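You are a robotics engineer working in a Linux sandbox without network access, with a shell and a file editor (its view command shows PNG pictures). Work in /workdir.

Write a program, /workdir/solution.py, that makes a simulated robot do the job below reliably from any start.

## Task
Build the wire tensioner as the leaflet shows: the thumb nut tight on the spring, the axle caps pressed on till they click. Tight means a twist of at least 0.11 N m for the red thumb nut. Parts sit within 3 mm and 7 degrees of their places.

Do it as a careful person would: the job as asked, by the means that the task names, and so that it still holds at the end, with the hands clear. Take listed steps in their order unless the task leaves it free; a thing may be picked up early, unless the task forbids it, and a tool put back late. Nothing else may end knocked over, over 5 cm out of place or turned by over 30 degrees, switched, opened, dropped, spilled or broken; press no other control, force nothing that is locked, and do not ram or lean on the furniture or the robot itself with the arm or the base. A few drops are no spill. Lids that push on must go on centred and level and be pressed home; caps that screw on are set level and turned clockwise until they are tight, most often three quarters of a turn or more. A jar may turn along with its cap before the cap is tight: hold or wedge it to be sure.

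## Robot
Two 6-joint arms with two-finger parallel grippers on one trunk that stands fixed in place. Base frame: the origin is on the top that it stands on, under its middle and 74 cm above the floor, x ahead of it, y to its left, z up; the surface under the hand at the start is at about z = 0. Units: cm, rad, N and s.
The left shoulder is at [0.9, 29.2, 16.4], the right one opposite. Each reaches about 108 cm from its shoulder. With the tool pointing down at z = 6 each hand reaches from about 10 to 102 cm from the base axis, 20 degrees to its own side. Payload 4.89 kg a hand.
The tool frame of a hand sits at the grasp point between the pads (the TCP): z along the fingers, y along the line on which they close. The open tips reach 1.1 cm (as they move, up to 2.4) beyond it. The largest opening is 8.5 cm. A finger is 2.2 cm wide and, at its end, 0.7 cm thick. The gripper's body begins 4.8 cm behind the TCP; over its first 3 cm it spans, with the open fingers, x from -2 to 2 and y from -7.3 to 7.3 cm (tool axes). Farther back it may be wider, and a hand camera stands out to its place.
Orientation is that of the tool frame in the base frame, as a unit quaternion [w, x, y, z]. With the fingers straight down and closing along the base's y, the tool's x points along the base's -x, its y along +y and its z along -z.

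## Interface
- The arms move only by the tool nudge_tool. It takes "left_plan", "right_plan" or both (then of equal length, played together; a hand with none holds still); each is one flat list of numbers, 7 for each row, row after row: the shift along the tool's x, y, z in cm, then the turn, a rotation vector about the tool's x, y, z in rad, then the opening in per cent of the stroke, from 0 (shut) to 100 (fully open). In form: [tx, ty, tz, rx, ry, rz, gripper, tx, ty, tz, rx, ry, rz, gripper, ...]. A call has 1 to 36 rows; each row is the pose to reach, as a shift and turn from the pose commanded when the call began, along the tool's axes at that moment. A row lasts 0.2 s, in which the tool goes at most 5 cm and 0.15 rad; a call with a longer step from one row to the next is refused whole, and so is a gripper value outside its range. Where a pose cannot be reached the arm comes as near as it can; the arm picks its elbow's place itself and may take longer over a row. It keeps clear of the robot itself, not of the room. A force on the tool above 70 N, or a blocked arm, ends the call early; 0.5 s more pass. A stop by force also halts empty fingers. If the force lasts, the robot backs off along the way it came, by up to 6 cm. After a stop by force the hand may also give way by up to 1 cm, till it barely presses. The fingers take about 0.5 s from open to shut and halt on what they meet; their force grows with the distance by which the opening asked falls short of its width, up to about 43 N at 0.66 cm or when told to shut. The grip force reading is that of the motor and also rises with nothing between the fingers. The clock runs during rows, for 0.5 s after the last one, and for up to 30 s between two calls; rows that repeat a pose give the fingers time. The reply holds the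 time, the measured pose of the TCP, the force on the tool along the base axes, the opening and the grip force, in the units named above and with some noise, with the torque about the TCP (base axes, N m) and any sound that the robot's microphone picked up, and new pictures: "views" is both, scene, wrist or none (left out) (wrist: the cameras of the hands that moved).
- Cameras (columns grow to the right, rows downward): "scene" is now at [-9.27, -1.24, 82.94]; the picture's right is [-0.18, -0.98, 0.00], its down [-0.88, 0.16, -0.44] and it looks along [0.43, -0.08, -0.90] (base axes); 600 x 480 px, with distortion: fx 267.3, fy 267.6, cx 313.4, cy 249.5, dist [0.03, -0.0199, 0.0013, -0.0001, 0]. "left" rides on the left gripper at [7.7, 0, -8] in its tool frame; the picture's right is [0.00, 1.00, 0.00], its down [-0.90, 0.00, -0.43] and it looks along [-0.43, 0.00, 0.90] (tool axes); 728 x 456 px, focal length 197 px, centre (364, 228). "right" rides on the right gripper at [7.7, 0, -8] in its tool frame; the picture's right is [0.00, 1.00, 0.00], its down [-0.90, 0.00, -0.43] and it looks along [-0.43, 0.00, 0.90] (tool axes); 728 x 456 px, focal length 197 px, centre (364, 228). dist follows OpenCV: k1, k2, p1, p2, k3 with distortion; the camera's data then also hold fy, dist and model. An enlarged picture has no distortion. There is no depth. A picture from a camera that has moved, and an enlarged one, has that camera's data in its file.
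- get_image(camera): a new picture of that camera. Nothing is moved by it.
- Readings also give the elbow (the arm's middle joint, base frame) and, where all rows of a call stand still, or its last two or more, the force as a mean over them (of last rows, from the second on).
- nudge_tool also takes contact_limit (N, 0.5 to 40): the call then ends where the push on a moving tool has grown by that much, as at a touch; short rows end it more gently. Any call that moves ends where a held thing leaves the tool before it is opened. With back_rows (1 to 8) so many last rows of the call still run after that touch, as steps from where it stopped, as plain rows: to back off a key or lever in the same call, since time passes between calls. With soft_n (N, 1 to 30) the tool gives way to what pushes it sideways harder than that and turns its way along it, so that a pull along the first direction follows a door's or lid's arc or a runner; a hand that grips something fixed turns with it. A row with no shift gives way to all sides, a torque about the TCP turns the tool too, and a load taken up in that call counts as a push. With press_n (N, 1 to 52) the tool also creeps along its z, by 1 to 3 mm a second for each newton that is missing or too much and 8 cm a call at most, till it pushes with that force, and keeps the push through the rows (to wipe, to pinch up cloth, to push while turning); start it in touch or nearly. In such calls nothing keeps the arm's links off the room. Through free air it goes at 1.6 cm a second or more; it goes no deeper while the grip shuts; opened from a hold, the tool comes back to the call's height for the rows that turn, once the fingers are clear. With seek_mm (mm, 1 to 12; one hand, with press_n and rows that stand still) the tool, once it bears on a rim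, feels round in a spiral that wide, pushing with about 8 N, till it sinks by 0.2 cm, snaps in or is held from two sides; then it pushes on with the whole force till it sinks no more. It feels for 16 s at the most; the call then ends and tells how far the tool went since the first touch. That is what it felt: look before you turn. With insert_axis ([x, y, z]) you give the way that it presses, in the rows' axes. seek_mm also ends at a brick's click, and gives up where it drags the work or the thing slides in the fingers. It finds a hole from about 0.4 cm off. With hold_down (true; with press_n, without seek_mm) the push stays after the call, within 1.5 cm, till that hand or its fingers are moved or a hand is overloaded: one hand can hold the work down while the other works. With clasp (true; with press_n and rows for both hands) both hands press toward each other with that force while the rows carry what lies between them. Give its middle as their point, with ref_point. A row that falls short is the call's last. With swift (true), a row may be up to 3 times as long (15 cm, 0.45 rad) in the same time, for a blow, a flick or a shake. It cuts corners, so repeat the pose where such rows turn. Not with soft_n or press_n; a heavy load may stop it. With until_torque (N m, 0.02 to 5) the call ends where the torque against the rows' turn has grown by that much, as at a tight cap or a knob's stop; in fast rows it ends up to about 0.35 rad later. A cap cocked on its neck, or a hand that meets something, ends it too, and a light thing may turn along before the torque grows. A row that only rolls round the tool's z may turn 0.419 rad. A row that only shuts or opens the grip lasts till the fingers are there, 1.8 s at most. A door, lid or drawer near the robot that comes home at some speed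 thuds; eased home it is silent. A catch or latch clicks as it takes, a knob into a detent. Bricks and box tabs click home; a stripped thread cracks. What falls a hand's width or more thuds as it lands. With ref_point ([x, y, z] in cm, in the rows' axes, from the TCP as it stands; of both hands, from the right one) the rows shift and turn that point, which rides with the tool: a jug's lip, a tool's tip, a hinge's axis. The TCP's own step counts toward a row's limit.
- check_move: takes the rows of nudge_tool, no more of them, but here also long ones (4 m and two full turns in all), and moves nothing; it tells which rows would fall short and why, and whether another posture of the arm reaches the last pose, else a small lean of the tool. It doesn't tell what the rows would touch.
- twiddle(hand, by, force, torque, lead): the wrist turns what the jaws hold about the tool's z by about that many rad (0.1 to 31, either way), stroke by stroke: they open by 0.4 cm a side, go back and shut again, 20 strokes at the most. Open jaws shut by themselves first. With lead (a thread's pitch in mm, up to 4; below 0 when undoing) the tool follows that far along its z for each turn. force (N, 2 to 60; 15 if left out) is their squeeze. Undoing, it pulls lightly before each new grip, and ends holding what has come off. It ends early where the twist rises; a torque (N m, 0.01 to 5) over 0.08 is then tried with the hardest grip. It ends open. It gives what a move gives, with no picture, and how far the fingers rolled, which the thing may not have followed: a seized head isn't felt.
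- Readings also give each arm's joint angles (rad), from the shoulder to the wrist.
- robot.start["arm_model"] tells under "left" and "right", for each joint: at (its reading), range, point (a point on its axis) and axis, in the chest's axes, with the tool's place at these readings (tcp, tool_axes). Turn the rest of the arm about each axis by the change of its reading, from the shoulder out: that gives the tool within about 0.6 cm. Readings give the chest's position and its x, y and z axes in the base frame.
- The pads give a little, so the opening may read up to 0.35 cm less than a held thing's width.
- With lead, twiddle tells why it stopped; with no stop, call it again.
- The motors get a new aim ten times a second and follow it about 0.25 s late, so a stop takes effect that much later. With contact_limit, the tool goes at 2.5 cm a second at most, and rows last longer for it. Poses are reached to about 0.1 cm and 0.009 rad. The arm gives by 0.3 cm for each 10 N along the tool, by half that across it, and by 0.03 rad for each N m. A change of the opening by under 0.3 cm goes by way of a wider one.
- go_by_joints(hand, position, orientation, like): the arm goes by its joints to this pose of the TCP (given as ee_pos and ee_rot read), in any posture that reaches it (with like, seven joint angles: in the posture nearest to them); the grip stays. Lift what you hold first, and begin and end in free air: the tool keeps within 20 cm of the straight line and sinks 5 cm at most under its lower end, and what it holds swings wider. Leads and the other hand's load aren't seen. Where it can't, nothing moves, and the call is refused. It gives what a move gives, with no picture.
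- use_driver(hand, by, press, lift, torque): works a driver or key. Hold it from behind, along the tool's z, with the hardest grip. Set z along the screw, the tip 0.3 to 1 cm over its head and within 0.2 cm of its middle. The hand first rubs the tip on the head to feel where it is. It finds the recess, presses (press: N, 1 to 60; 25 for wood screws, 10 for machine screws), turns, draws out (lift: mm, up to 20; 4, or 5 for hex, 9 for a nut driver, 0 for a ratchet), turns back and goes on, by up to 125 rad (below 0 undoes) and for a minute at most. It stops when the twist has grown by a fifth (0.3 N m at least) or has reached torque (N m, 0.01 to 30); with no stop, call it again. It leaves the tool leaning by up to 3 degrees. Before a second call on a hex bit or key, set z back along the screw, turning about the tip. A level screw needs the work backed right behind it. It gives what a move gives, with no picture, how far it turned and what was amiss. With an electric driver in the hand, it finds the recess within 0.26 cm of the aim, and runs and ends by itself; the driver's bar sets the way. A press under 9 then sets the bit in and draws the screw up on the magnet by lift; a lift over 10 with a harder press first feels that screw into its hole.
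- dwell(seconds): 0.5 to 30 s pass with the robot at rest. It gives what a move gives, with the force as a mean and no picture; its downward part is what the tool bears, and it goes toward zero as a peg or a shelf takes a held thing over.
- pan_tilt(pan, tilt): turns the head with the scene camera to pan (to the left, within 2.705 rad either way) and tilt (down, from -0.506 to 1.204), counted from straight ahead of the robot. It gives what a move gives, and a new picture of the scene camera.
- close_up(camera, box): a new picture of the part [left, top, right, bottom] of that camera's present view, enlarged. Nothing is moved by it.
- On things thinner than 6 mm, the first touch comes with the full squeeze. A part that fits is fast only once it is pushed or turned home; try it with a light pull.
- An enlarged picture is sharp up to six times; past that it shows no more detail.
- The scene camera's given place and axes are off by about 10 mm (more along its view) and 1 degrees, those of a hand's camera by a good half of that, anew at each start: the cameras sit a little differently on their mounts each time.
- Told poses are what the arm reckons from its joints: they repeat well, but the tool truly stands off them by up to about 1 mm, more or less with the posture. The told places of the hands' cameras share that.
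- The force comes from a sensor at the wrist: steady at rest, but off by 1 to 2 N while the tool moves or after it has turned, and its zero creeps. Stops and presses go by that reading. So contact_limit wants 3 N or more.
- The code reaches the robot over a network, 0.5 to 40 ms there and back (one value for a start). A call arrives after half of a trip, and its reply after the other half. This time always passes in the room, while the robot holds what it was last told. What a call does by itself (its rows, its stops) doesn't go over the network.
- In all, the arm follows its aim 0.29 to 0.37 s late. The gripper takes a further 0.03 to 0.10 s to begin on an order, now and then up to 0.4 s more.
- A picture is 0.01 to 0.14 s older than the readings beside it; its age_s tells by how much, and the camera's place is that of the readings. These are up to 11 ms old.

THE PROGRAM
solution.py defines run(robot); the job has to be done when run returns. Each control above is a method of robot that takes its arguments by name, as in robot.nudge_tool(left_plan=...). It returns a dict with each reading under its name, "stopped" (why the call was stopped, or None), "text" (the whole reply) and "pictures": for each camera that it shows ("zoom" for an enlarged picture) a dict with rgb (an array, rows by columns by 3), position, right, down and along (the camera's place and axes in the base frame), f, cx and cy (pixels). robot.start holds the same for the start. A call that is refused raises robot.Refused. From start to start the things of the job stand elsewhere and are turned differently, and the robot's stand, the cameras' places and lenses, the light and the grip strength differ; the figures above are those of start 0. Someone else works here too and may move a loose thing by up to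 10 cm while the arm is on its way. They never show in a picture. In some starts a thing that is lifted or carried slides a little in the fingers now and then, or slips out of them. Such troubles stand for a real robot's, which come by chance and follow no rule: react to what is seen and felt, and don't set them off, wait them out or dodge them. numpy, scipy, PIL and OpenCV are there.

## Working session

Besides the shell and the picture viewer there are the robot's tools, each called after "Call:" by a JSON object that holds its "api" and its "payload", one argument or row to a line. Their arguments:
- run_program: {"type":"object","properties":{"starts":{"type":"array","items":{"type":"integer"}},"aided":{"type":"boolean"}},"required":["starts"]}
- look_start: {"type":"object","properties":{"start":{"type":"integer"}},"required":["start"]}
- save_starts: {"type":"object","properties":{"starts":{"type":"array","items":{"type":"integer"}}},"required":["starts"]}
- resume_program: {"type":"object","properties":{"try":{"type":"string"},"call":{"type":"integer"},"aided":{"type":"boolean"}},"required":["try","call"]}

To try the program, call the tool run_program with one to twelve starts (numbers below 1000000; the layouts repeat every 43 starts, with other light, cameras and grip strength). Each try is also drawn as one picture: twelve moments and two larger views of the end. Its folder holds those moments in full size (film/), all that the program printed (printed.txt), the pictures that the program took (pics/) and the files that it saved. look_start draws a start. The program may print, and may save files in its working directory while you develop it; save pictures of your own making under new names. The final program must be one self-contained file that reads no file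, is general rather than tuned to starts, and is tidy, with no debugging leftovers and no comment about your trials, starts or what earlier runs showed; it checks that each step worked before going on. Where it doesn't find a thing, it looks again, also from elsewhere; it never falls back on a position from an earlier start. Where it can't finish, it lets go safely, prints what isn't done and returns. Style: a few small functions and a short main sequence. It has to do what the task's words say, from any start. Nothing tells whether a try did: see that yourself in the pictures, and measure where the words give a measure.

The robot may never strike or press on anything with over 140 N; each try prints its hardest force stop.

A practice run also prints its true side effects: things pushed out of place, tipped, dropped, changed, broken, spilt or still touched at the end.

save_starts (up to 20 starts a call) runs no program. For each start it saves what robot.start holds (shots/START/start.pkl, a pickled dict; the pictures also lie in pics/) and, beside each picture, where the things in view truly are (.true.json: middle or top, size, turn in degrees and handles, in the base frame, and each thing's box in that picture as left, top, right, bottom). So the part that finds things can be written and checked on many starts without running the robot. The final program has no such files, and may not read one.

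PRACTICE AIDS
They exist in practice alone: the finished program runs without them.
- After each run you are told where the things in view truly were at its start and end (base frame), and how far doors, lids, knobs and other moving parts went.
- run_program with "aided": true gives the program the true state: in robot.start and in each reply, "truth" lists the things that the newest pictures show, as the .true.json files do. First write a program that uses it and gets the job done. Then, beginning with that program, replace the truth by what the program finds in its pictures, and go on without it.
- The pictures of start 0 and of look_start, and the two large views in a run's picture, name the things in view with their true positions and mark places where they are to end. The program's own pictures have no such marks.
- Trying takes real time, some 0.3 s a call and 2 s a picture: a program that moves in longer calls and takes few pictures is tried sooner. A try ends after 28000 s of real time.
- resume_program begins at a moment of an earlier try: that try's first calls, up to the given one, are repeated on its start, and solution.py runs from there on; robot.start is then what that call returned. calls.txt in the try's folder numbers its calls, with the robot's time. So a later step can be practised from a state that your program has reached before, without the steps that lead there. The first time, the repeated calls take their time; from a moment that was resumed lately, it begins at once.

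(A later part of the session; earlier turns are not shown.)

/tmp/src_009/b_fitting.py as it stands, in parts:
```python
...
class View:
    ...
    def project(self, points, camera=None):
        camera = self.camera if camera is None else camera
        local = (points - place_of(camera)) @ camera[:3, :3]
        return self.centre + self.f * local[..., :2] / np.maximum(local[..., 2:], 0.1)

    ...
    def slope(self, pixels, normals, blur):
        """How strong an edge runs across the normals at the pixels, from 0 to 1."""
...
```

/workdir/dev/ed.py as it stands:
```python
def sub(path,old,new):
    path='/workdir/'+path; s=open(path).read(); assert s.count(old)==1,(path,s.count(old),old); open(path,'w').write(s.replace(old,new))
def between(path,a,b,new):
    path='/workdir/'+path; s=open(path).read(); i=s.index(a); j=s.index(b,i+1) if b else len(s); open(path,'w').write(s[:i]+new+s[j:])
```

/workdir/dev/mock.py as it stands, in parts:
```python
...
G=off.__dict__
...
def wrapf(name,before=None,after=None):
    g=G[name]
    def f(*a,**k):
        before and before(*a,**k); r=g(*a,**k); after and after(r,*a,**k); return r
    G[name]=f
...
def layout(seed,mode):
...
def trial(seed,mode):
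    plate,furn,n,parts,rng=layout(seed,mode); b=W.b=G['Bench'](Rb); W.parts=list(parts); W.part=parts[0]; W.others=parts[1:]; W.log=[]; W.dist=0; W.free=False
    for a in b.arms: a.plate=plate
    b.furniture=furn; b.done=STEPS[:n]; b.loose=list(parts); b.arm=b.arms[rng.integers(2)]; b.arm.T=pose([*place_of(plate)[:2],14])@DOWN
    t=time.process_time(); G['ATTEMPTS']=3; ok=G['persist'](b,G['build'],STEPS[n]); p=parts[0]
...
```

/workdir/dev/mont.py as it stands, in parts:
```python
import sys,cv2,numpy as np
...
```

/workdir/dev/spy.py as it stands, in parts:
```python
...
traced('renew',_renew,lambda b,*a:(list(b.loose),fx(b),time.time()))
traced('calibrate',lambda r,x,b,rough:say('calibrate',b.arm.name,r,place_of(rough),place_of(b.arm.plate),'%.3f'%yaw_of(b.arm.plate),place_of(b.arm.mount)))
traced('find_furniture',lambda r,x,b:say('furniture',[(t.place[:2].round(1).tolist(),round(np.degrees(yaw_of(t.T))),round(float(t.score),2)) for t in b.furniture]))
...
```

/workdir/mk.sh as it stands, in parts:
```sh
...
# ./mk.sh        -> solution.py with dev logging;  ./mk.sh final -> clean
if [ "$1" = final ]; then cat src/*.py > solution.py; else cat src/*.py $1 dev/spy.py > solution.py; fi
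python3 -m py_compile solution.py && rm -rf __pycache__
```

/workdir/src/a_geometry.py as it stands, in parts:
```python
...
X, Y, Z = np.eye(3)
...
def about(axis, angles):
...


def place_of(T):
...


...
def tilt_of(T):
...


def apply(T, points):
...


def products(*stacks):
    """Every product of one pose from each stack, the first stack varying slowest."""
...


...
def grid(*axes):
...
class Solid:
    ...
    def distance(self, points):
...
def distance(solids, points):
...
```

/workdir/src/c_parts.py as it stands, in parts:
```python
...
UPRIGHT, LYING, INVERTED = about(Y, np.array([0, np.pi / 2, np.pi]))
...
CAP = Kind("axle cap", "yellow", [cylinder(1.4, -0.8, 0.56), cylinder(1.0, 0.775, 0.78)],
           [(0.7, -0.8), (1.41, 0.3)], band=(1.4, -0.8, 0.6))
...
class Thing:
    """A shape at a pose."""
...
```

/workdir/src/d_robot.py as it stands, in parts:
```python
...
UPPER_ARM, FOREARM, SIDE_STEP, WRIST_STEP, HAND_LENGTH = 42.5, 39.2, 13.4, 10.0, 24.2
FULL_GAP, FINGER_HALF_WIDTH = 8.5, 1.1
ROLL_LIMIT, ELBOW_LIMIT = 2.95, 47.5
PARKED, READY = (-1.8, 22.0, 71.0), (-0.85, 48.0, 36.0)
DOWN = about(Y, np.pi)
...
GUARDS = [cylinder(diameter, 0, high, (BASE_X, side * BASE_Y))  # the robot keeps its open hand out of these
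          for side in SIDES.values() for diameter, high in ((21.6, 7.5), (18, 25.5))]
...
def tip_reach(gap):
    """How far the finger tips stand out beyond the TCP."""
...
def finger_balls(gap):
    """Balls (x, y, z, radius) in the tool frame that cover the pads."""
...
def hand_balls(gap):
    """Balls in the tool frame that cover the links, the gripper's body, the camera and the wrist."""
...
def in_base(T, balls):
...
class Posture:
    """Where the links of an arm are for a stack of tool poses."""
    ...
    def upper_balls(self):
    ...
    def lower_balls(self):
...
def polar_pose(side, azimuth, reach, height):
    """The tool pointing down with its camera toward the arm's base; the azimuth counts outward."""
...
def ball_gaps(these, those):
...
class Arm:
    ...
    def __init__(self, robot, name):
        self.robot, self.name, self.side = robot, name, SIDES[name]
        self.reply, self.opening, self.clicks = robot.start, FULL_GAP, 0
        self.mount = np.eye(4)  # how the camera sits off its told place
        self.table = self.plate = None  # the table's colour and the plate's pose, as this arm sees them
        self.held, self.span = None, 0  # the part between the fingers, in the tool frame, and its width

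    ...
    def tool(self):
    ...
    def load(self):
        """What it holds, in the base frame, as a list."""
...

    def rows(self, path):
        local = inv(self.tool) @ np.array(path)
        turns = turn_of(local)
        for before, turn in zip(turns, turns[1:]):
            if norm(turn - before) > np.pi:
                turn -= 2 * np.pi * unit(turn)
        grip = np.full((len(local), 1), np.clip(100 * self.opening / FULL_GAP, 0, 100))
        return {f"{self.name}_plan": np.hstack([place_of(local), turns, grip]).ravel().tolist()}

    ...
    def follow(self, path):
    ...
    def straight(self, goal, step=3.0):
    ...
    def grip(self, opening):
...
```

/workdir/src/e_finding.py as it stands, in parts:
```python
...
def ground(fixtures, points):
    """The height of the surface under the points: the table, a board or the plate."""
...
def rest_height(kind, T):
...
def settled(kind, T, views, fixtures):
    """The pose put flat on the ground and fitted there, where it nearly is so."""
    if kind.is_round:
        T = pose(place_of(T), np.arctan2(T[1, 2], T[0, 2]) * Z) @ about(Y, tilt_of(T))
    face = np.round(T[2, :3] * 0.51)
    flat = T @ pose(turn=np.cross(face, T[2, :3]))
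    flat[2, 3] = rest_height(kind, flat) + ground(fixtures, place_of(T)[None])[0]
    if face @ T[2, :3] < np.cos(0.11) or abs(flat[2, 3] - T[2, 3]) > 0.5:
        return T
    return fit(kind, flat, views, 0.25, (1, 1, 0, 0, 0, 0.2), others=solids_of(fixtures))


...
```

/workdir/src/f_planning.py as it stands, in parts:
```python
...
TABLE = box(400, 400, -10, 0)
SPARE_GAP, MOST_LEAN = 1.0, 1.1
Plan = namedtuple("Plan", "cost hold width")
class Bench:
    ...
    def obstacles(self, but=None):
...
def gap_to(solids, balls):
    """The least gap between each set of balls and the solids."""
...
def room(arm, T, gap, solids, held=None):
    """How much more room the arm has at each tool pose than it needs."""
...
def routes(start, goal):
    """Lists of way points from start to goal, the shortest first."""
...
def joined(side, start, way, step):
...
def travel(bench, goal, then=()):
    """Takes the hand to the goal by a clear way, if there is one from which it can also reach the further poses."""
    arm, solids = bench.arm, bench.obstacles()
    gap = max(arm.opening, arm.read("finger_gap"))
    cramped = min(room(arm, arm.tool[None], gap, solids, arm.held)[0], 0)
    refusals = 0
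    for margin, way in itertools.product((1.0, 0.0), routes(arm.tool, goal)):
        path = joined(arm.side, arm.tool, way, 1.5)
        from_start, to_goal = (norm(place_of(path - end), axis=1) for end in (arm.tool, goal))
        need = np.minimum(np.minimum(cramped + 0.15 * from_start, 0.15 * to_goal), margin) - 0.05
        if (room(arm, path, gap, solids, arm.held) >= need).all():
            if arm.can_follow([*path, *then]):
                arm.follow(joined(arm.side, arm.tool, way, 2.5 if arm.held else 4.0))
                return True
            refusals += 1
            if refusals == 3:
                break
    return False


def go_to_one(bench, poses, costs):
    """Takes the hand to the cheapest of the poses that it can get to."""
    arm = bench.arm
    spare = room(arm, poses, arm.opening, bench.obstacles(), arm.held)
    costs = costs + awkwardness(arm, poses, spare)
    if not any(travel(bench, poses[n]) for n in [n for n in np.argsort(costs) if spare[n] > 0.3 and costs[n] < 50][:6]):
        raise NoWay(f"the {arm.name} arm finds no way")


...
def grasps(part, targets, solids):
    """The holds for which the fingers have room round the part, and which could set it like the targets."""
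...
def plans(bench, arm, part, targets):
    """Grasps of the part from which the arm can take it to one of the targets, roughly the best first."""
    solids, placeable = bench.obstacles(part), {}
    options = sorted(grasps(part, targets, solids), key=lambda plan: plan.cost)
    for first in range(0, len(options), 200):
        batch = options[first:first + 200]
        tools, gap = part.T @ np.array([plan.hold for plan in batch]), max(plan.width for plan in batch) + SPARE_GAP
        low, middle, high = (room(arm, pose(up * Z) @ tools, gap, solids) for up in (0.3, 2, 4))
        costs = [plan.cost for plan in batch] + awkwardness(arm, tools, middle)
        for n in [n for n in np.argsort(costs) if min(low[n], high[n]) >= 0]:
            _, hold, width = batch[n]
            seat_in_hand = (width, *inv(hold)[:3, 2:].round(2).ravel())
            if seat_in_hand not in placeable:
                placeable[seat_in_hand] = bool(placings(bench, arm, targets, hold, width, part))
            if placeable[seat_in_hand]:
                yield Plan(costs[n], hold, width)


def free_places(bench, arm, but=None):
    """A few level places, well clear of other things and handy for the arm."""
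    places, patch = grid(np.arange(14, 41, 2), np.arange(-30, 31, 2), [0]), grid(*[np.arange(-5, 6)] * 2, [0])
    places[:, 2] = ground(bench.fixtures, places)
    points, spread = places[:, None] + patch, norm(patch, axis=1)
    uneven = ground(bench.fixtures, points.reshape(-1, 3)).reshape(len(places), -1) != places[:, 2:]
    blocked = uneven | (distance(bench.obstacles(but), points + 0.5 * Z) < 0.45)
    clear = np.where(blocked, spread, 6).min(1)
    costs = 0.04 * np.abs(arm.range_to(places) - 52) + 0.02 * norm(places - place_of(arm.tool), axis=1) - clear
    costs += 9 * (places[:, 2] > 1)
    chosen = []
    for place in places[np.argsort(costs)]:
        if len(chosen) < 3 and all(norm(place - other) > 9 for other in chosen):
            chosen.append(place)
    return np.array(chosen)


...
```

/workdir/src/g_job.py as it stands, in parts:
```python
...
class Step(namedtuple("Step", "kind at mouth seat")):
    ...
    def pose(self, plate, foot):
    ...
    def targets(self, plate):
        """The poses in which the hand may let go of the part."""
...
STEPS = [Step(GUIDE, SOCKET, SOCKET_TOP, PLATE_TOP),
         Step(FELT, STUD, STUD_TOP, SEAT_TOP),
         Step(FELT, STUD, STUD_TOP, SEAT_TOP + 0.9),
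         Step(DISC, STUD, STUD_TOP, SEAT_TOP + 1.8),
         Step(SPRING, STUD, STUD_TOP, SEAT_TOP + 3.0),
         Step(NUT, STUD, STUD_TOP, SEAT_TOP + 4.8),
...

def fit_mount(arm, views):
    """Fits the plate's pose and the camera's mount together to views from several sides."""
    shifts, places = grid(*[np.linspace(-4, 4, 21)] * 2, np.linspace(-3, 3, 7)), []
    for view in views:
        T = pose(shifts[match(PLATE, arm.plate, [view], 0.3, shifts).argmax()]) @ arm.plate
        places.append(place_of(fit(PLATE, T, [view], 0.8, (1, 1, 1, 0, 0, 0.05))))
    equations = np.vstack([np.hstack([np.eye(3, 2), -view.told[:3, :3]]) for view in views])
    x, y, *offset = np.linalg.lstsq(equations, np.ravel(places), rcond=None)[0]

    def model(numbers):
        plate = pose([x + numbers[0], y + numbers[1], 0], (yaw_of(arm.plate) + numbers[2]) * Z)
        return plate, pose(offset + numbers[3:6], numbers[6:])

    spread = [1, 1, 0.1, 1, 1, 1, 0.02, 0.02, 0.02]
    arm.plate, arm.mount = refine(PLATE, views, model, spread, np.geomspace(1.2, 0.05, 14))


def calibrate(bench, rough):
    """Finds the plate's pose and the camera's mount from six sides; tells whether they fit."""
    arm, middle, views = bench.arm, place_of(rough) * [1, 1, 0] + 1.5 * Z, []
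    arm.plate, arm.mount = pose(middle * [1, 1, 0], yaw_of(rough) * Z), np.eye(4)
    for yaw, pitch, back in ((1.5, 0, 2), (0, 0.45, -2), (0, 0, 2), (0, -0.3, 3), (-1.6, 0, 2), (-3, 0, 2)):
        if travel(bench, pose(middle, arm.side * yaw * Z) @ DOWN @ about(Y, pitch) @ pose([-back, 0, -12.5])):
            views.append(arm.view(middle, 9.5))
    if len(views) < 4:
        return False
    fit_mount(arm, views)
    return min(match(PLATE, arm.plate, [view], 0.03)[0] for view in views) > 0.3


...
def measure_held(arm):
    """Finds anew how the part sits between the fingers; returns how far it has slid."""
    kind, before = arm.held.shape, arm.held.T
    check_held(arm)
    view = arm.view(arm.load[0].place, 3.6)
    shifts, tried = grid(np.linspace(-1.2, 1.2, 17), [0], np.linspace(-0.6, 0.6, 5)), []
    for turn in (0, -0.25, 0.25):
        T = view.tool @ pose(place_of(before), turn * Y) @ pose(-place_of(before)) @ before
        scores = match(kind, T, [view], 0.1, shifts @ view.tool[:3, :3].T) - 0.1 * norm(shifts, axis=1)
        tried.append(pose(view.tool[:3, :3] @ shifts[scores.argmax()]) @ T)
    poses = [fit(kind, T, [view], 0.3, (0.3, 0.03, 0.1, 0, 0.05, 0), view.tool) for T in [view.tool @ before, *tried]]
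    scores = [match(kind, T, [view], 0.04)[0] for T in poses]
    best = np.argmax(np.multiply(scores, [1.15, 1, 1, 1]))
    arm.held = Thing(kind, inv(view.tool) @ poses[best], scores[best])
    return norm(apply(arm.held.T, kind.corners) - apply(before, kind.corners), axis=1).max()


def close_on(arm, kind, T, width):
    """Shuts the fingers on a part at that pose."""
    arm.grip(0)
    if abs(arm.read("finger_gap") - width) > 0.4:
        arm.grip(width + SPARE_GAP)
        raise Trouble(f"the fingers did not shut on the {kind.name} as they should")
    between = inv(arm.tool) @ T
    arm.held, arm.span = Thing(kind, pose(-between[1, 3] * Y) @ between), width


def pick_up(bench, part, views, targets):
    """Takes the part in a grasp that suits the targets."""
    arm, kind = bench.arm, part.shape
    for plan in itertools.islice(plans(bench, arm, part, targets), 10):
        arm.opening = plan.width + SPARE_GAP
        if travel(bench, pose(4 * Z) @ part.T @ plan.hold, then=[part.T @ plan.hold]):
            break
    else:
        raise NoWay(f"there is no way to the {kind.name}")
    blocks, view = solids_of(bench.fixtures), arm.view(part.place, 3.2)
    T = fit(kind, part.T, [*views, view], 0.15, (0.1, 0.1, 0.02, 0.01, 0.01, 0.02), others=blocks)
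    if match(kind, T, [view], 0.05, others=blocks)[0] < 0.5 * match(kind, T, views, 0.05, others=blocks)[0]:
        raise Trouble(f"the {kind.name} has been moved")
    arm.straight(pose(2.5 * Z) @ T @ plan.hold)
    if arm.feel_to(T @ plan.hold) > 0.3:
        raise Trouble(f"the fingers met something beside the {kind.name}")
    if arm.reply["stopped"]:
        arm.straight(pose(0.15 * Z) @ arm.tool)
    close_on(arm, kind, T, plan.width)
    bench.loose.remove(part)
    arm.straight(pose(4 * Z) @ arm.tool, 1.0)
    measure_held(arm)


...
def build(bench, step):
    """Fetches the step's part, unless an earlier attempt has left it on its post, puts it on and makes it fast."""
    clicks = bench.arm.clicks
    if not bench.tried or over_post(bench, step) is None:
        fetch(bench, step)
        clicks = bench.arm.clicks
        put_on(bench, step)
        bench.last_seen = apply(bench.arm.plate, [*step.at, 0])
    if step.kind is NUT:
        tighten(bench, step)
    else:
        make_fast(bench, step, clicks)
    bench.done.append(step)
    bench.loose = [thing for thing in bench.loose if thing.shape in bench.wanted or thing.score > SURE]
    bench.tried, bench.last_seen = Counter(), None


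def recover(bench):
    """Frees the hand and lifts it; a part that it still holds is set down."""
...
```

```bash
cd /workdir/dev && python3 - <<'E'
from ed import *
# settled
sub('src/e_finding.py','''    if face @ T[2, :3] < np.cos(0.11) or abs(flat[2, 3] - T[2, 3]) > 0.5:
''','''    level = np.ptp(ground(fixtures, apply(T, 1.2 * kind.corners))) == 0
    if face @ T[2, :3] < np.cos(0.25 if level else 0.11) or abs(flat[2, 3] - T[2, 3]) > 0.5:
''')
# barred poses
sub('src/d_robot.py','''        self.table = self.plate = None''','''        self.near_error = 0.0  # how far along the tool's x the camera misplaces what is between the fingers
        self.missed = []  # tool poses that it has lately failed to get to
        self.table = self.plate = None''')
sub('src/d_robot.py','''    def rows(self, path):''','''    def has_missed(self, T):
        return any(norm((T - other) * [6, 6, 6, 1]) < 3 for other in self.missed)

    def rows(self, path):''')
sub('src/f_planning.py','''    refusals = 0
    for margin''','''    refusals = 0
    arm.missed.append(goal)
    for margin''')
sub('src/f_planning.py','''                arm.follow(joined(arm.side, arm.tool, way, 2.5 if arm.held else 4.0))
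''','''                arm.follow(joined(arm.side, arm.tool, way, 2.5 if arm.held or not margin else 4.0))
                arm.missed.pop()
''')
sub('src/f_planning.py','''    if not any(travel(bench, poses[n]) for n in [n for n in np.argsort(costs) if spare[n] > 0.3 and costs[n] < 50][:6]):
''','''    choice = (poses[n] for n in np.argsort(costs) if spare[n] > 0.3 and not arm.has_missed(poses[n]))
    if not any(travel(bench, T) for T in itertools.islice(choice, 8)):
''')
sub('src/f_planning.py','''        for n in [n for n in np.argsort(costs) if min(low[n], high[n]) >= 0]:
            _, hold, width = batch[n]
''','''        for n in np.argsort(costs):
            if min(low[n], high[n]) < 0 or arm.has_missed(pose(HOVER * Z) @ tools[n]):
                continue
            _, hold, width = batch[n]
''')
sub('src/f_planning.py','for up in (0.3, 2, 4))','for up in (0.3, 2, HOVER))')
sub('src/f_planning.py','SPARE_GAP, MOST_LEAN = 1.0, 1.1','SPARE_GAP, HOVER, MOST_LEAN = 1.0, 4.0, 1.1')
sub('src/g_job.py','pose(4 * Z) @ part.T @ plan.hold','pose(HOVER * Z) @ part.T @ plan.hold')
sub('src/g_job.py','arm.straight(pose(4 * Z) @ arm.tool, 1.0)','arm.straight(pose(HOVER * Z) @ arm.tool, 1.0)')
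sub('src/g_job.py','''    bench.tried, bench.last_seen = Counter(), None
''','''    bench.tried, bench.last_seen = Counter(), None
    for arm in bench.arms:
        arm.missed.clear()
''')
# finger offset
sub('src/g_job.py','''def calibrate(bench, rough):''','''def tip_error(arm):
    """How far along the tool's x the camera shows the finger tips off their place."""
    arm.grip(2.0)
    view, errors = arm.view(apply(arm.tool, 2 * Z), 3), np.linspace(-0.3, 0.3, 31)
    edge = grid([TIP_EDGE], [-1.5, -1.4, -1.3, -1.2, 1.2, 1.3, 1.4, 1.5], [tip_reach(2.0)])
    pixels = view.project(apply(view.tool, edge + errors[:, None, None] * X))
    arm.grip(FULL_GAP)
    return errors[view.slope(pixels, Y[:2], 1.0).mean(1).argmax()]


def calibrate(bench, rough):''')
sub('src/g_job.py','''    fit_mount(arm, views)
    return''','''    fit_mount(arm, views)
    arm.near_error = tip_error(arm)
    return''')
sub('src/d_robot.py','FULL_GAP, FINGER_HALF_WIDTH = 8.5, 1.1','FULL_GAP, FINGER_HALF_WIDTH, TIP_EDGE = 8.5, 1.1, 0.93')
sub('src/g_job.py','''    view = arm.view(arm.load[0].place, 3.6)
''','''    view = arm.view(arm.load[0].place, 3.6)
    view.told = pose(-arm.near_error * view.tool[:3, 0]) @ view.told
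''')
sub('src/g_job.py','''    best = np.argmax(np.multiply(scores, [1.15, 1, 1, 1]))
''','''    best = 0 if scores[0] > 0.75 * arm.held.score else np.argmax(np.multiply(scores, [1.3, 1.2, 1, 1]))
''')
sub('src/g_job.py','''Thing(kind, pose(-between[1, 3] * Y) @ between), width''','''Thing(kind, pose(-between[1, 3] * Y) @ between, 0.55), width''')
sub('dev/spy.py',"place_of(b.arm.mount)))","place_of(b.arm.mount),'tip %.2f'%b.arm.near_error))")
E
for s in 5 10 14 24; do python3 mock.py $s $((s+1)) odd; done
```

```text
5 ok axle cap [15.3  3.8  0.7] t89 az170 pl[27.  9.] 18s stage8 p90/l0 stage8 p89/l0 stage8 >l stage8 p89/l15 p59/l29
10 ok axle cap [19.9 15.1  0.8] t180 az91 pl[27.  9.] 30s stage8 p150/l30 stage8 p89/l14 stage8 >l stage8 p89/l15 p59/l29
14 ok axle cap [-2.2 20.8  0.8] t180 az84 pl[17.  9.] 26s >r stage8 p149/l29 stage8 p90/l0 stage8 >l stage8 p90/l14 >r p59/l29
24 ok axle cap [18.  34.4  0.8] t179 az-168 pl[22. -1.] 24s stage8 p150/l30 p59/l29
```

```bash
cd /workdir/dev && cat > mk1.py <<'E'
import mock
from mock import *
def dbg(b,part,step):
    T=part.T; print('best_way',b.arm.name,part.place.round(1),'tilt %d az %d'%(np.degrees(tilt_of(T)),np.degrees(np.arctan2(T[1,2],T[0,2]))),'done',len(b.done))
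    for arm in b.arms:
        tg=step.targets(arm.plate); g=sorted(G['grasps'](part,tg,b.obstacles(part)),key=lambda p:p.cost); pl=list(itertools.islice(G['plans'](b,arm,part,tg),1))
        print('   ',arm.name,'grasps',len(g),g and round(g[0].cost,2),'plan',pl and round(pl[0].cost,2))
wrapf('best_way',dbg)
print(trial(int(sys.argv[1]),sys.argv[2]))
E
python3 mk1.py 5 odd
```

```text
best_way right [15.3  3.8  0.7] tilt 89 az 170 done 8
    left grasps 64 4.12 plan []
    right grasps 64 4.12 plan []
best_way right [14.  10.   0.8] tilt 89 az 180 done 8
    left grasps 86 3.66 plan []
    right grasps 86 3.66 plan []
best_way right [14.  10.   0.8] tilt 89 az 180 done 8
    left grasps 86 3.66 plan []
    right grasps 86 3.66 plan []
best_way left [14.  10.   0.8] tilt 89 az 180 done 8
    left grasps 86 3.66 plan []
    right grasps 86 3.66 plan []
best_way left [26.  -6.   1.6] tilt 89 az 180 done 8
    left grasps 86 3.66 plan 4.77
    right grasps 86 3.66 plan 4.8
(True, '5 ok axle cap [15.3  3.8  0.7] t89 az170 pl[27.  9.] 20s stage8 p90/l0 stage8 p89/l0 stage8 >l stage8 p89/l15 p59/l29')
```

```bash
cd /workdir/dev && python3 - <<'E'
from ed import *
between('src/f_planning.py','def resting_poses','',
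'''def resting_poses(bench, arm, kind, attitude, but=None):
    """Poses in which a part can be set down at a free place; a lying one points sideways, where a hand can lean."""
    headings = [0] if kind.is_round and not tilt_of(attitude) else grid([-1, 1], [1.2, 1.57, 1.94]).prod(1)
    turns = products(about(Z, headings), attitude, kind.symmetries)
    places = free_places(bench, arm, but) + (rest_height(kind, turns[0]) + 0.05) * Z
    return products(pose(places), turns)
''')
E
(python3 mock.py 0 20 odd > /tmp/m1.txt &  python3 mock.py 20 40 odd > /tmp/m2.txt; wait); cat /tmp/m1.txt /tmp/m2.txt | cut -c1-200
```

```text
0 ok axle cap [12.7 33.1  0.8] t180 az14 pl[27.  4.] 18s >r stage8 p150/l30 p59/l29
1 ok axle cap [28.7 -9.6  1.5] t89 az103 pl[27.  4.] 6s p59/l30
2 ok spring [11.6 -6.4  0.9] t180 az60 pl[27. -1.] 1s p180/l0
3 ok pressure disc [ 27.7 -11.5   2.1] t180 az31 pl[27. -6.] 13s stage14 p180/l0 stage8 p120/l59 p0/l0
4 FAIL axle cap [26.   3.4  2.3] t180 az103 pl[27.  9.] 19s [there is no way to take the axle cap] [there is no way to take the axle cap] [there is no way to take the axle cap]
5 ok axle cap [15.3  3.8  0.7] t89 az170 pl[27.  9.] 9s stage8 p90/l0 p59/l30
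6 ok wire guide [ 42.4 -35.3   0.6] t89 az172 pl[27.  4.] 3s stage2 >l stage2 p59/l29 p0/l0
7 ok pressure disc [ 17.3 -15.6   0.6] t180 az-19 pl[27.  4.] 6s stage8 p120/l59 p0/l0
8 ok pressure disc [ 16.3 -26.2   0.6] t179 az-110 pl[27. -1.] 6s >l stage8 p120/l59 p0/l0
9 FAIL spring [  7.9 -30.5   0.7] t89 az118 pl[27.  9.] 8s >l [there is no way to take the spring] [there is no way to take the spring] [there is no way to take the spring]
10 ok axle cap [19.9 15.1  0.8] t180 az91 pl[27.  9.] 16s stage8 p150/l30 p59/l29
11 ok pressure disc [17.5  7.   1.4] t180 az-80 pl[17. -6.] 11s stage14 p180/l0 stage8 p120/l59 p0/l0
12 ok wire guide [25.6 33.2  0.6] t89 az-86 pl[27. -1.] 1s p59/l30
13 ok pressure disc [ 40.8 -24.4   0.6] t180 az-22 pl[27.  9.] 7s stage8 >r stage8 p120/l59 p0/l0
14 FAIL axle cap [-2.2 20.8  0.8] t180 az84 pl[17.  9.] 184s >r stage8 p149/l29 stage8 p90/l0 stage8 >l stage8 p89/l14 stage8 p89/l0 stage8 p89/l0 stage8 >r [the axle cap does not come into a fit gras
15 ok axle cap [28.5 39.6  0.7] t89 az-60 pl[27.  4.] 8s p59/l30
16 ok wire guide [ 35.6 -23.6   1. ] t89 az68 pl[27.  4.] 3s >l p59/l30
17 ok pressure disc [ 31.6 -24.3   0.6] t179 az179 pl[27.  9.] 8s stage8 >r stage8 p120/l59 p0/l0
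18 ok pressure disc [37.4 31.6  0.6] t180 az139 pl[27. -1.] 5s stage8 p120/l59 p0/l0
19 ok axle cap [24.2 -8.2  2.3] t180 az40 pl[27. -1.] 16s stage8 p150/l30 p59/l29
20 ok axle cap [40.5 24.1  0.7] t89 az-178 pl[27. -1.] 7s p59/l30
21 ok wire guide [  9.8 -16.2   0.6] t89 az163 pl[22.  9.] 6s >r p45/l44
22 ok axle cap [ 7.9 -0.   0.7] t89 az60 pl[27. -1.] 12s nr [there is no way to the axle cap] stage8 p89/l59 p59/l29
23 ok spring [ 10.4 -30.9   0.7] t89 az-16 pl[17.  4.] 11s stage8 p90/l14 p59/l29
24 ok axle cap [18.  34.4  0.8] t179 az-168 pl[22. -1.] 20s stage8 p150/l30 p59/l29
25 ok axle cap [28.8  1.7  2.2] t89 az104 pl[27. -6.] 5s p59/l33
26 ok spring [20.  36.   0.7] t89 az7 pl[27. -1.] 2s >r p44/l45
27 ok spring [10.6 24.3  1.5] t89 az-83 pl[17.  4.] 4s p59/l30
28 ok pressure disc [41.  34.3  0.6] t180 az-153 pl[27.  9.] 5s >l stage8 p120/l59 p0/l0
29 ok axle cap [32.2 32.6  0.8] t180 az129 pl[27. -6.] 25s stage8 p150/l30 >l nr [there is no way to the axle cap] stage8 p90/l0 p59/l29
30 ok pressure disc [23.3 26.2  0.6] t180 az-39 pl[17. -6.] 28s >r stage14 p180/l0 stage8 p120/l59 nr nr nr nr >l p0/l0
31 ok spring [ 9.6 -8.2  0.7] t89 az-71 pl[27.  9.] 5s >l p59/l29
32 ok pressure disc [23.  -1.9  2.1] t179 az-32 pl[27. -6.] 13s stage8 >r stage8 p120/l59 p0/l0
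33 ok pressure disc [ 5.7 20.8  0.6] t180 az109 pl[27. -1.] 10s >r stage14 p180/l0 stage8 p120/l59 p0/l0
34 ok axle cap [39.  26.9  0.8] t180 az-137 pl[17. -6.] 16s stage8 p149/l29 p59/l30
35 ok axle cap [ 20.3 -32.9   0.8] t180 az64 pl[17. -1.] 20s stage8 p149/l29 p59/l29
36 ok pressure disc [18.   6.6  1.4] t180 az156 pl[22. -6.] 6s stage8 p120/l59 p0/l0
37 ok axle cap [  3.5 -13.4   0.8] t180 az74 pl[17.  4.] 154s nr nr nr nr stage8 nr p150/l30 nr nr nr [there is no way to carry the axle cap] nr nr nr stage8 p150/l30 nr nr nr [there is no way to carr
38 ok wire guide [ 3.2 17.8  0.6] t89 az61 pl[22. -1.] 2s >r stage8 p90/l0 p45/l44
39 ok axle cap [ 34.  -19.    1.5] t89 az-96 pl[27.  4.] 4s p59/l29
```

```bash
cd /workdir/dev && (timeout 100 python3 mk1.py 14 odd | head -16 & timeout 60 python3 mk1.py 9 odd > /tmp/m2.txt; wait); head -3 /tmp/m2.txt
```

```text
best_way left [  7.9 -30.5   0.7] tilt 89 az 118 done 4
    left grasps 156 4.04 plan []
    right grasps 156 4.04 plan []
```

```bash
cd /workdir/dev && timeout 45 python3 -u mk1.py 14 odd > /tmp/m1.txt; head -16 /tmp/m1.txt
```

```text
best_way right [-2.2 20.8  0.8] tilt 180 az 84 done 8
    left grasps 0 [] plan []
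    right grasps 0 [] plan []
best_way right [ 40.  -20.    0.8] tilt 89 az 111 done 8
    left grasps 86 3.66 plan []
    right grasps 86 3.66 plan []
best_way right [ 40.  -20.    0.8] tilt 89 az 111 done 8
    left grasps 86 3.66 plan []
    right grasps 86 3.66 plan []
best_way left [ 40.  -20.    0.8] tilt 89 az 111 done 8
    left grasps 86 3.66 plan []
    right grasps 86 3.66 plan []
best_way left [ 32.  -20.    0.8] tilt 89 az 111 done 8
    left grasps 86 3.66 plan []
    right grasps 86 3.66 plan []
best_way left [ 32.  -20.    0.8] tilt 89 az 111 done 8
```

```bash
cd /workdir/dev && cat > mk2.py <<'E'
from mock import *
plate,furn,n,parts,rng=layout(14,'odd'); b=G['Bench'](Rb)
for a in b.arms: a.plate=plate
b.furniture=furn; b.done=STEPS[:n]; b.arm=b.arms[0]; b.loose=parts[1:]
print([(p.shape.name,p.place) for p in parts])
part=Thing(CAP,pose([40,-20,0.7])@about(Z,1.9)@LYING); tg=STEPS[n].targets(plate)
g=sorted(grasps(part,tg,b.obstacles()),key=lambda p:p.cost)
print(Counter((round(np.degrees(tilt_of(inv(p.hold)@DOWN))),p.width) for p in g))
for p in g[:60:6]:
    tools=tg@p.hold; S=b.obstacles()
    print(round(p.cost,2),round(np.degrees(tilt_of(tools[0]@DOWN))),place_of(inv(p.hold)),[(room(a,tools,2.4,S).max().round(2),room(a,pose(3*Z)@tools,2.4,S).max().round(2),room(a,pose(.3*Z)@(part.T@p.hold)[None],2.4,S).round(2)) for a in b.arms], gap_to(S,in_base(tools,finger_balls(2.4))).max())
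E
python3 mk2.py
```

```text
[('axle cap', array([-2.203, 20.75 ,  0.78 ])), ('axle cap', array([ 17.316, -12.702,   1.59 ]))]
Counter({(60, 1.4): 24, (30, 1.4): 20, (45, 1.4): 20})
4.12 60 [-0.437  0.     2.26 ] [(np.float64(-0.11), np.float64(-0.28), array([-3.42])), (np.float64(-0.11), np.float64(2.03), array([-3.03]))] -0.006506066256666165
4.58 60 [-0.437  0.     2.36 ] [(np.float64(-0.07), np.float64(-0.26), array([-3.36])), (np.float64(-0.06), np.float64(2.1), array([-3.04]))] 0.04349393374333366
4.87 30 [ 0.75  -0.     2.423] [(np.float64(0.39), np.float64(2.81), array([-7.4])), (np.float64(0.39), np.float64(2.81), array([-4.99]))] 0.4925907016790806
4.94 45 [-0.421  0.     2.539] [(np.float64(0.32), np.float64(1.19), array([-4.68])), (np.float64(0.32), np.float64(2.56), array([-3.81]))] 0.41917080255410577
5.22 30 [ 1.1   -0.     1.823] [(np.float64(-0.28), np.float64(2.26), array([-7.69])), (np.float64(-0.28), np.float64(2.26), array([-5.09]))] -0.18301163607389404
5.29 30 [ 0.75  -0.     2.023] [(np.float64(0.05), np.float64(2.44), array([-7.63])), (np.float64(0.05), np.float64(2.44), array([-4.86]))] 0.1461805401653048
5.59 60 [-1.137  0.     2.06 ] [(np.float64(-0.59), np.float64(-0.37), array([-3.61])), (np.float64(-0.59), np.float64(1.53), array([-2.46]))] -0.48727615109422595
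5.66 60 [-0.437  0.     2.16 ] [(np.float64(-0.16), np.float64(-0.29), array([-3.47])), (np.float64(-0.16), np.float64(1.97), array([-3.01]))] -0.05650606625666599
5.91 30 [ 0.75  -0.     2.223] [(np.float64(0.22), np.float64(2.62), array([-7.51])), (np.float64(0.22), np.float64(2.62), array([-4.93]))] 0.31938562092219247
6.16 60 [-0.787  0.     1.96 ] [(np.float64(-0.56), np.float64(-0.34), array([-3.63])), (np.float64(-0.56), np.float64(1.64), array([-2.7]))] -0.4596149575812202
```

```bash
cd /workdir/dev && python3 - <<'E'
from ed import *
sub('src/f_planning.py','''    costs += 9 * (places[:, 2] > 1)
''','''    costs += 9 * (places[:, 2] > 1) + 0.4 * np.maximum(16 - distance(bench.obstacles(but), places + 20 * Z), 0)
''')
E
python3 - <<'E'
import json,glob,numpy as np
out=[]
for s in range(20):
    seen={}
    for f in glob.glob(f'/workdir/shots/{s}/**/*.true.json',recursive=True):
        d=json.load(open(f)); d=d if isinstance(d,list) else d.get('things',d)
        for t in d: seen[(t['name'],tuple(t['centre']))]=t
    for (n,c),t in seen.items():
        if any(k in n for k in('tin','board','plate','leaflet')): continue
        db=np.hypot(c[0]-6,abs(c[1])-42); dm=np.hypot(c[0],c[1])
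        if db<16 or dm<13: out.append((round(min(db,dm),1),'base' if db<dm else 'mast',s,n,c,t.get('tilt')))
for o in sorted(out): print(o)
E
(timeout 500 python3 -u mock.py 0 30 hard > /tmp/m1.txt &  timeout 500 python3 -u mock.py 30 60 hard > /tmp/m2.txt; wait); cat /tmp/m1.txt /tmp/m2.txt | grep -c ok;  cat /tmp/m1.txt /tmp/m2.txt | grep "FAIL\|nr\|\[the" | cut -c1-200
```

```text
(np.float64(8.3), 'mast', 1, 'red thumb nut', (-0.6, -8.3, 0.7), 0)
(np.float64(10.6), 'mast', 6, 'axle cap', (10.6, 0.9, 0.8), 0)
(np.float64(10.7), 'mast', 2, 'red thumb nut', (7.7, 7.5, 0.7), 0)
(np.float64(11.0), 'mast', 17, 'axle cap', (9.2, 6.1, 0.8), 0)
(np.float64(11.2), 'mast', 4, 'pressure disc', (9.5, 6.0, 0.6), 0)
(np.float64(11.3), 'mast', 18, 'red thumb nut', (10.9, -2.9, 0.7), 0)
(np.float64(11.4), 'mast', 4, 'felt pad', (11.3, -1.4, 0.5), 0)
(np.float64(11.5), 'mast', 16, 'large wire pulley', (10.8, 4.0, 0.6), 0)
(np.float64(11.6), 'mast', 18, 'felt pad', (9.0, 7.3, 0.5), 0)
(np.float64(12.3), 'mast', 5, 'felt pad', (12.1, 2.0, 0.5), 0)
(np.float64(12.5), 'base', 15, 'red thumb nut', (15.5, 33.9, 0.7), 0)
(np.float64(12.8), 'mast', 2, 'axle cap', (12.1, -4.2, 0.8), 0)
(np.float64(13.0), 'base', 14, 'pressure disc', (5.1, 29.0, 0.6), 0)
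(np.float64(13.2), 'base', 3, 'felt pad', (12.8, 30.7, 0.5), 0)
(np.float64(14.5), 'base', 0, 'felt pad', (14.8, 30.5, 0.9), 15)
(np.float64(14.8), 'base', 7, 'felt pad', (14.6, 29.9, 0.5), 0)
(np.float64(15.0), 'base', 6, 'brake spring', (16.6, 31.4, 0.9), 0)
(np.float64(15.2), 'base', 14, 'axle cap', (12.1, -28.1, 0.8), 0)
(np.float64(15.6), 'base', 9, 'pressure disc', (18.5, 32.6, 0.6), 0)
(np.float64(16.0), 'base', 4, 'wire guide', (18.1, -31.6, 2.6), 0)
57
27 FAIL felt pad [ 8.3 -7.6  0.4] t0 az0 pl[17.  4.] 31s p0/l0 NR nr nr [there is no way to carry the felt pad] [the left arm finds no way] [the left arm finds no way]
30 ok felt pad [23.3 26.3  1.1] t23 az90 pl[17. -6.] 5s >r p14/l9 nr
34 ok felt pad [25.  14.9  1.1] t22 az1 pl[17. -6.] 4s p15/l12 nr
35 FAIL large pulley [ -5.  -37.5   0.6] t0 az0 pl[17. -1.] 228s >l >r NR >l >r >l >r >l >r >l >r >l >r >l >r [the large pulley does not come into a fit grasp] >l >r >l >r >l >r >l >r >l >r >l >r >l >
36 ok small pulley [ 3.8 -8.   0.6] t0 az0 pl[22. -6.] 14s >r nr >l p15/l15
37 ok axle cap [ 26.6 -16.4   0.7] t89 az-15 pl[17.  4.] 24s stage8 nr p89/l0 p59/l29 nr [there is no way to carry the axle cap] p59/l30
42 FAIL thumb nut [-2.2 35.2  0.6] t0 az0 pl[17.  9.] 71s >r >l >r >l >r >l >r >l >r >l >r >l >r >l [the thumb nut does not come into a fit grasp] [the left arm finds no way] [the left arm finds no wa
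55 ok pressure disc [27.3 47.5  0.6] t0 az0 pl[27.  9.] 8s nr nr p30/l30
57 ok felt pad [19.2 15.4  1.2] t28 az-91 pl[17.  4.] 17s nr nr nr nr p15/l13 nr nr
```

```bash
cd /workdir/dev && cat > mk3.py <<'E'
import mock
from mock import *
def terms(arm,T,gap,solids,held=None):
    posture, parked = Posture(arm.side, T), Posture(-arm.side, polar_pose(-arm.side, *PARKED)[None])
    tips = finger_balls(gap)
    if held is not None: tips = np.concatenate([tips, np.pad(apply(held.T, held.shape.corners), ((0, 0), (0, 1)))])
    hand, upper = in_base(T, hand_balls(gap)), posture.upper_balls(); moving = np.concatenate([hand, posture.lower_balls()], 1)
    return dict(tips=gap_to(solids,in_base(T,tips))-.1,hand=gap_to(solids,hand)-.3,lower=gap_to(solids,posture.lower_balls())-.3,upper=gap_to(solids,upper)-1,guard=gap_to(GUARDS,moving),self=ball_gaps(hand,upper)-1,roll=10*(ROLL_LIMIT-abs(posture.roll)),lee=posture.leeway)
cnt=[0]
def dbg(r,b,goal,**k):
    if r or cnt[0]>3: return
    cnt[0]+=1; a=b.arm; S=b.obstacles(); gap=max(a.opening,a.gap); P=Posture(a.side,np.array([a.tool,goal]))
    print('NR',a.name,place_of(a.tool).round(1),'lean %d'%np.degrees(tilt_of(a.tool@DOWN)),'->',place_of(goal).round(1),'lean %d'%np.degrees(tilt_of(goal@DOWN)),'roll',P.roll.round(2),'room',room(a,np.array([a.tool,goal]),gap,S,a.held).round(2))
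    res=[]
    for way in routes(a.tool,goal):
        path=joined(a.side,a.tool,way,1.5); t=terms(a,path,gap,S,a.held); k=min(t,key=lambda k:t[k].min()); res.append((round(t[k].min(),1),k,place_of(path[t[k].argmin()]).round(0).tolist()))
    print('    ',sorted(res)[::-1][:3])
wrapf('travel',None,dbg)
print(trial(int(sys.argv[1]),sys.argv[2]))
E
(timeout 100 python3 -u mk3.py 27 hard > /tmp/m1.txt; timeout 100 python3 -u mk3.py 37 hard >> /tmp/m1.txt) & (timeout 100 python3 -u mk3.py 57 hard > /tmp/m2.txt; timeout 40 python3 -u mk3.py 37 odd >> /tmp/m2.txt); wait; cat /tmp/m1.txt /tmp/m2.txt | sed 's/np.float64//g' | cut -c1-190
```

```text
NR left [ 8.3 -7.6  6.6] lean 0 -> [18.4  7.  12. ] lean 0 roll [2.39 2.28] room [ 0.35 -0.42]
     [((-0.4), 'lee', [18.0, 7.0, 12.0]), ((-0.4), 'lee', [18.0, 7.0, 12.0]), ((-0.4), 'lee', [18.0, 7.0, 12.0])]
NR left [ 8.3 -7.6  6.6] lean 0 -> [18.4  7.  12. ] lean 0 roll [2.39 0.71] room [ 0.35 -0.42]
     [((-0.4), 'lee', [18.0, 7.0, 12.0]), ((-0.4), 'lee', [18.0, 7.0, 12.0]), ((-0.4), 'lee', [18.0, 7.0, 12.0])]
NR left [ 8.3 -7.6  6.6] lean 0 -> [18.4  7.  12. ] lean 0 roll [2.39 0.45] room [ 0.35 -0.42]
     [((-0.4), 'lee', [18.0, 7.0, 12.0]), ((-0.4), 'lee', [18.0, 7.0, 12.0]), ((-0.4), 'lee', [18.0, 7.0, 12.0])]
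NR left [ 8.3 -7.6  6.6] lean 0 -> [18.4  7.  12. ] lean 0 roll [2.39 0.19] room [ 0.35 -0.42]
     [((-0.4), 'lee', [18.0, 7.0, 12.0]), ((-0.4), 'lee', [18.0, 7.0, 12.0]), ((-0.4), 'lee', [18.0, 7.0, 12.0])]
(False, '27 FAIL felt pad [ 8.3 -7.6  0.4] t0 az0 pl[17.  4.] 36s p0/l0 NR nr nr [there is no way to carry the felt pad] [the left arm finds no way] [the left arm finds no way]')
NR right [ 26.6 -16.5   8. ] lean 17 -> [ 27.  -15.9   6.9] lean 15 roll [-1.34  0.89] room [0.98 1.81]
     [((-0.1), 'lee', [27.0, -16.0, 8.0]), ((-0.1), 'lee', [27.0, -16.0, 8.0]), ((-0.2), 'lee', [26.0, -16.0, 8.0])]
NR right [ 32.4 -31.    6.9] lean 29 -> [16.2 -0.   7.9] lean 60 roll [ 0.67 -1.78] room [4.   1.06]
     [((-0.1), 'guard', [18.0, -0.0, 14.0]), ((-1.0), 'lee', [16.0, -0.0, 9.0]), ((-1.0), 'hand', [29.0, -14.0, 9.0])]
(True, '37 ok axle cap [ 26.6 -16.4   0.7] t89 az-15 pl[17.  4.] 28s stage8 nr p89/l0 p59/l29 nr [there is no way to carry the axle cap] p59/l30')
NR left [22.  18.2  7.3] lean 17 -> [19.4 15.4  8.5] lean 17 roll [-1.    2.66] room [1.74 0.53]
     [((-0.4), 'lee', [24.0, 17.0, 8.0]), ((-0.6), 'lee', [24.0, 17.0, 8.0]), ((-0.7), 'lee', [24.0, 18.0, 8.0])]
NR left [22.  18.2  7.3] lean 17 -> [19.2 15.2  8.5] lean 17 roll [-1.   -2.42] room [1.74 0.77]
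     [((-0.5), 'lee', [24.0, 17.0, 8.0]), ((-0.6), 'lee', [24.0, 18.0, 8.0]), ((-0.7), 'lee', [24.0, 18.0, 8.0])]
NR left [22.  18.2  7.3] lean 17 -> [19.3 15.3  8.5] lean 17 roll [-1.   -2.73] room [1.74 1.38]
     [((-0.5), 'lee', [24.0, 17.0, 8.0]), ((-0.6), 'lee', [24.0, 18.0, 8.0]), ((-0.7), 'lee', [24.0, 18.0, 8.0])]
NR left [22.  18.2  7.3] lean 17 -> [20.7 19.1 20.9] lean 17 roll [-1.    1.82] room [1.74 0.96]
     [((-0.2), 'lee', [29.0, 19.0, 14.0]), ((-0.2), 'lee', [29.0, 18.0, 15.0]), ((-0.2), 'lee', [29.0, 18.0, 14.0])]
(True, '57 ok felt pad [19.2 15.4  1.2] t28 az-91 pl[17.  4.] 20s nr nr nr nr p15/l13 nr nr')
NR right [  9.1 -13.4   5.4] lean 34 -> [ -6.1 -13.4  11.2] lean 34 roll [ 0.54 -1.12] room [2.24 2.04]
     [((-4.5), 'lower', [6.0, -13.0, 19.0]), ((-4.5), 'lower', [6.0, -13.0, 19.0]), ((-4.5), 'lower', [6.0, -13.0, 19.0])]
NR right [  9.1 -13.4   5.4] lean 34 -> [-5.4 -9.7 11.2] lean 34 roll [ 0.54 -0.82] room [2.24 0.31]
     [((-1.5), 'lower', [7.0, -12.0, 11.0]), ((-1.5), 'lower', [7.0, -12.0, 11.0]), ((-2.1), 'lower', [7.0, -11.0, 11.0])]
NR right [  9.1 -13.4   5.4] lean 34 -> [ -3.8 -13.4   7.9] lean 34 roll [ 0.54 -1.19] room [2.24 2.74]
     [((-0.7), 'lee', [10.0, -13.0, 8.0]), ((-0.7), 'lee', [10.0, -13.0, 8.0]), ((-0.7), 'lee', [10.0, -13.0, 8.0])]
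NR right [  9.1 -13.4   5.4] lean 34 -> [ -9.5 -13.4  16.2] lean 34 roll [ 0.54 -1.03] room [2.24 1.05]
     [((-4.8), 'lee', [9.0, -13.0, 30.0]), ((-4.8), 'lee', [9.0, -13.0, 30.0]), ((-4.8), 'lee', [9.0, -13.0, 30.0])]
```

```bash
cd /workdir && grep -rn -i "window" runs/*/printed.txt runs/*/log.txt 2>/dev/null | cut -c1-300 | head; ls shots/19 shots/19/pics; python3 dev/mont.py /tmp/o.png 2 1.05 shots/19/pics/000_scene.png shots/7/pics/000_scene.png shots/12/pics/000_scene.png shots/3/pics/000_scene.png
```

```text
shots/19:
pics
start.pkl

shots/19/pics:
000_left.json
000_left.png
000_left.true.json
000_right.json
000_right.png
000_right.true.json
000_scene.json
000_scene.png
000_scene.true.json
```

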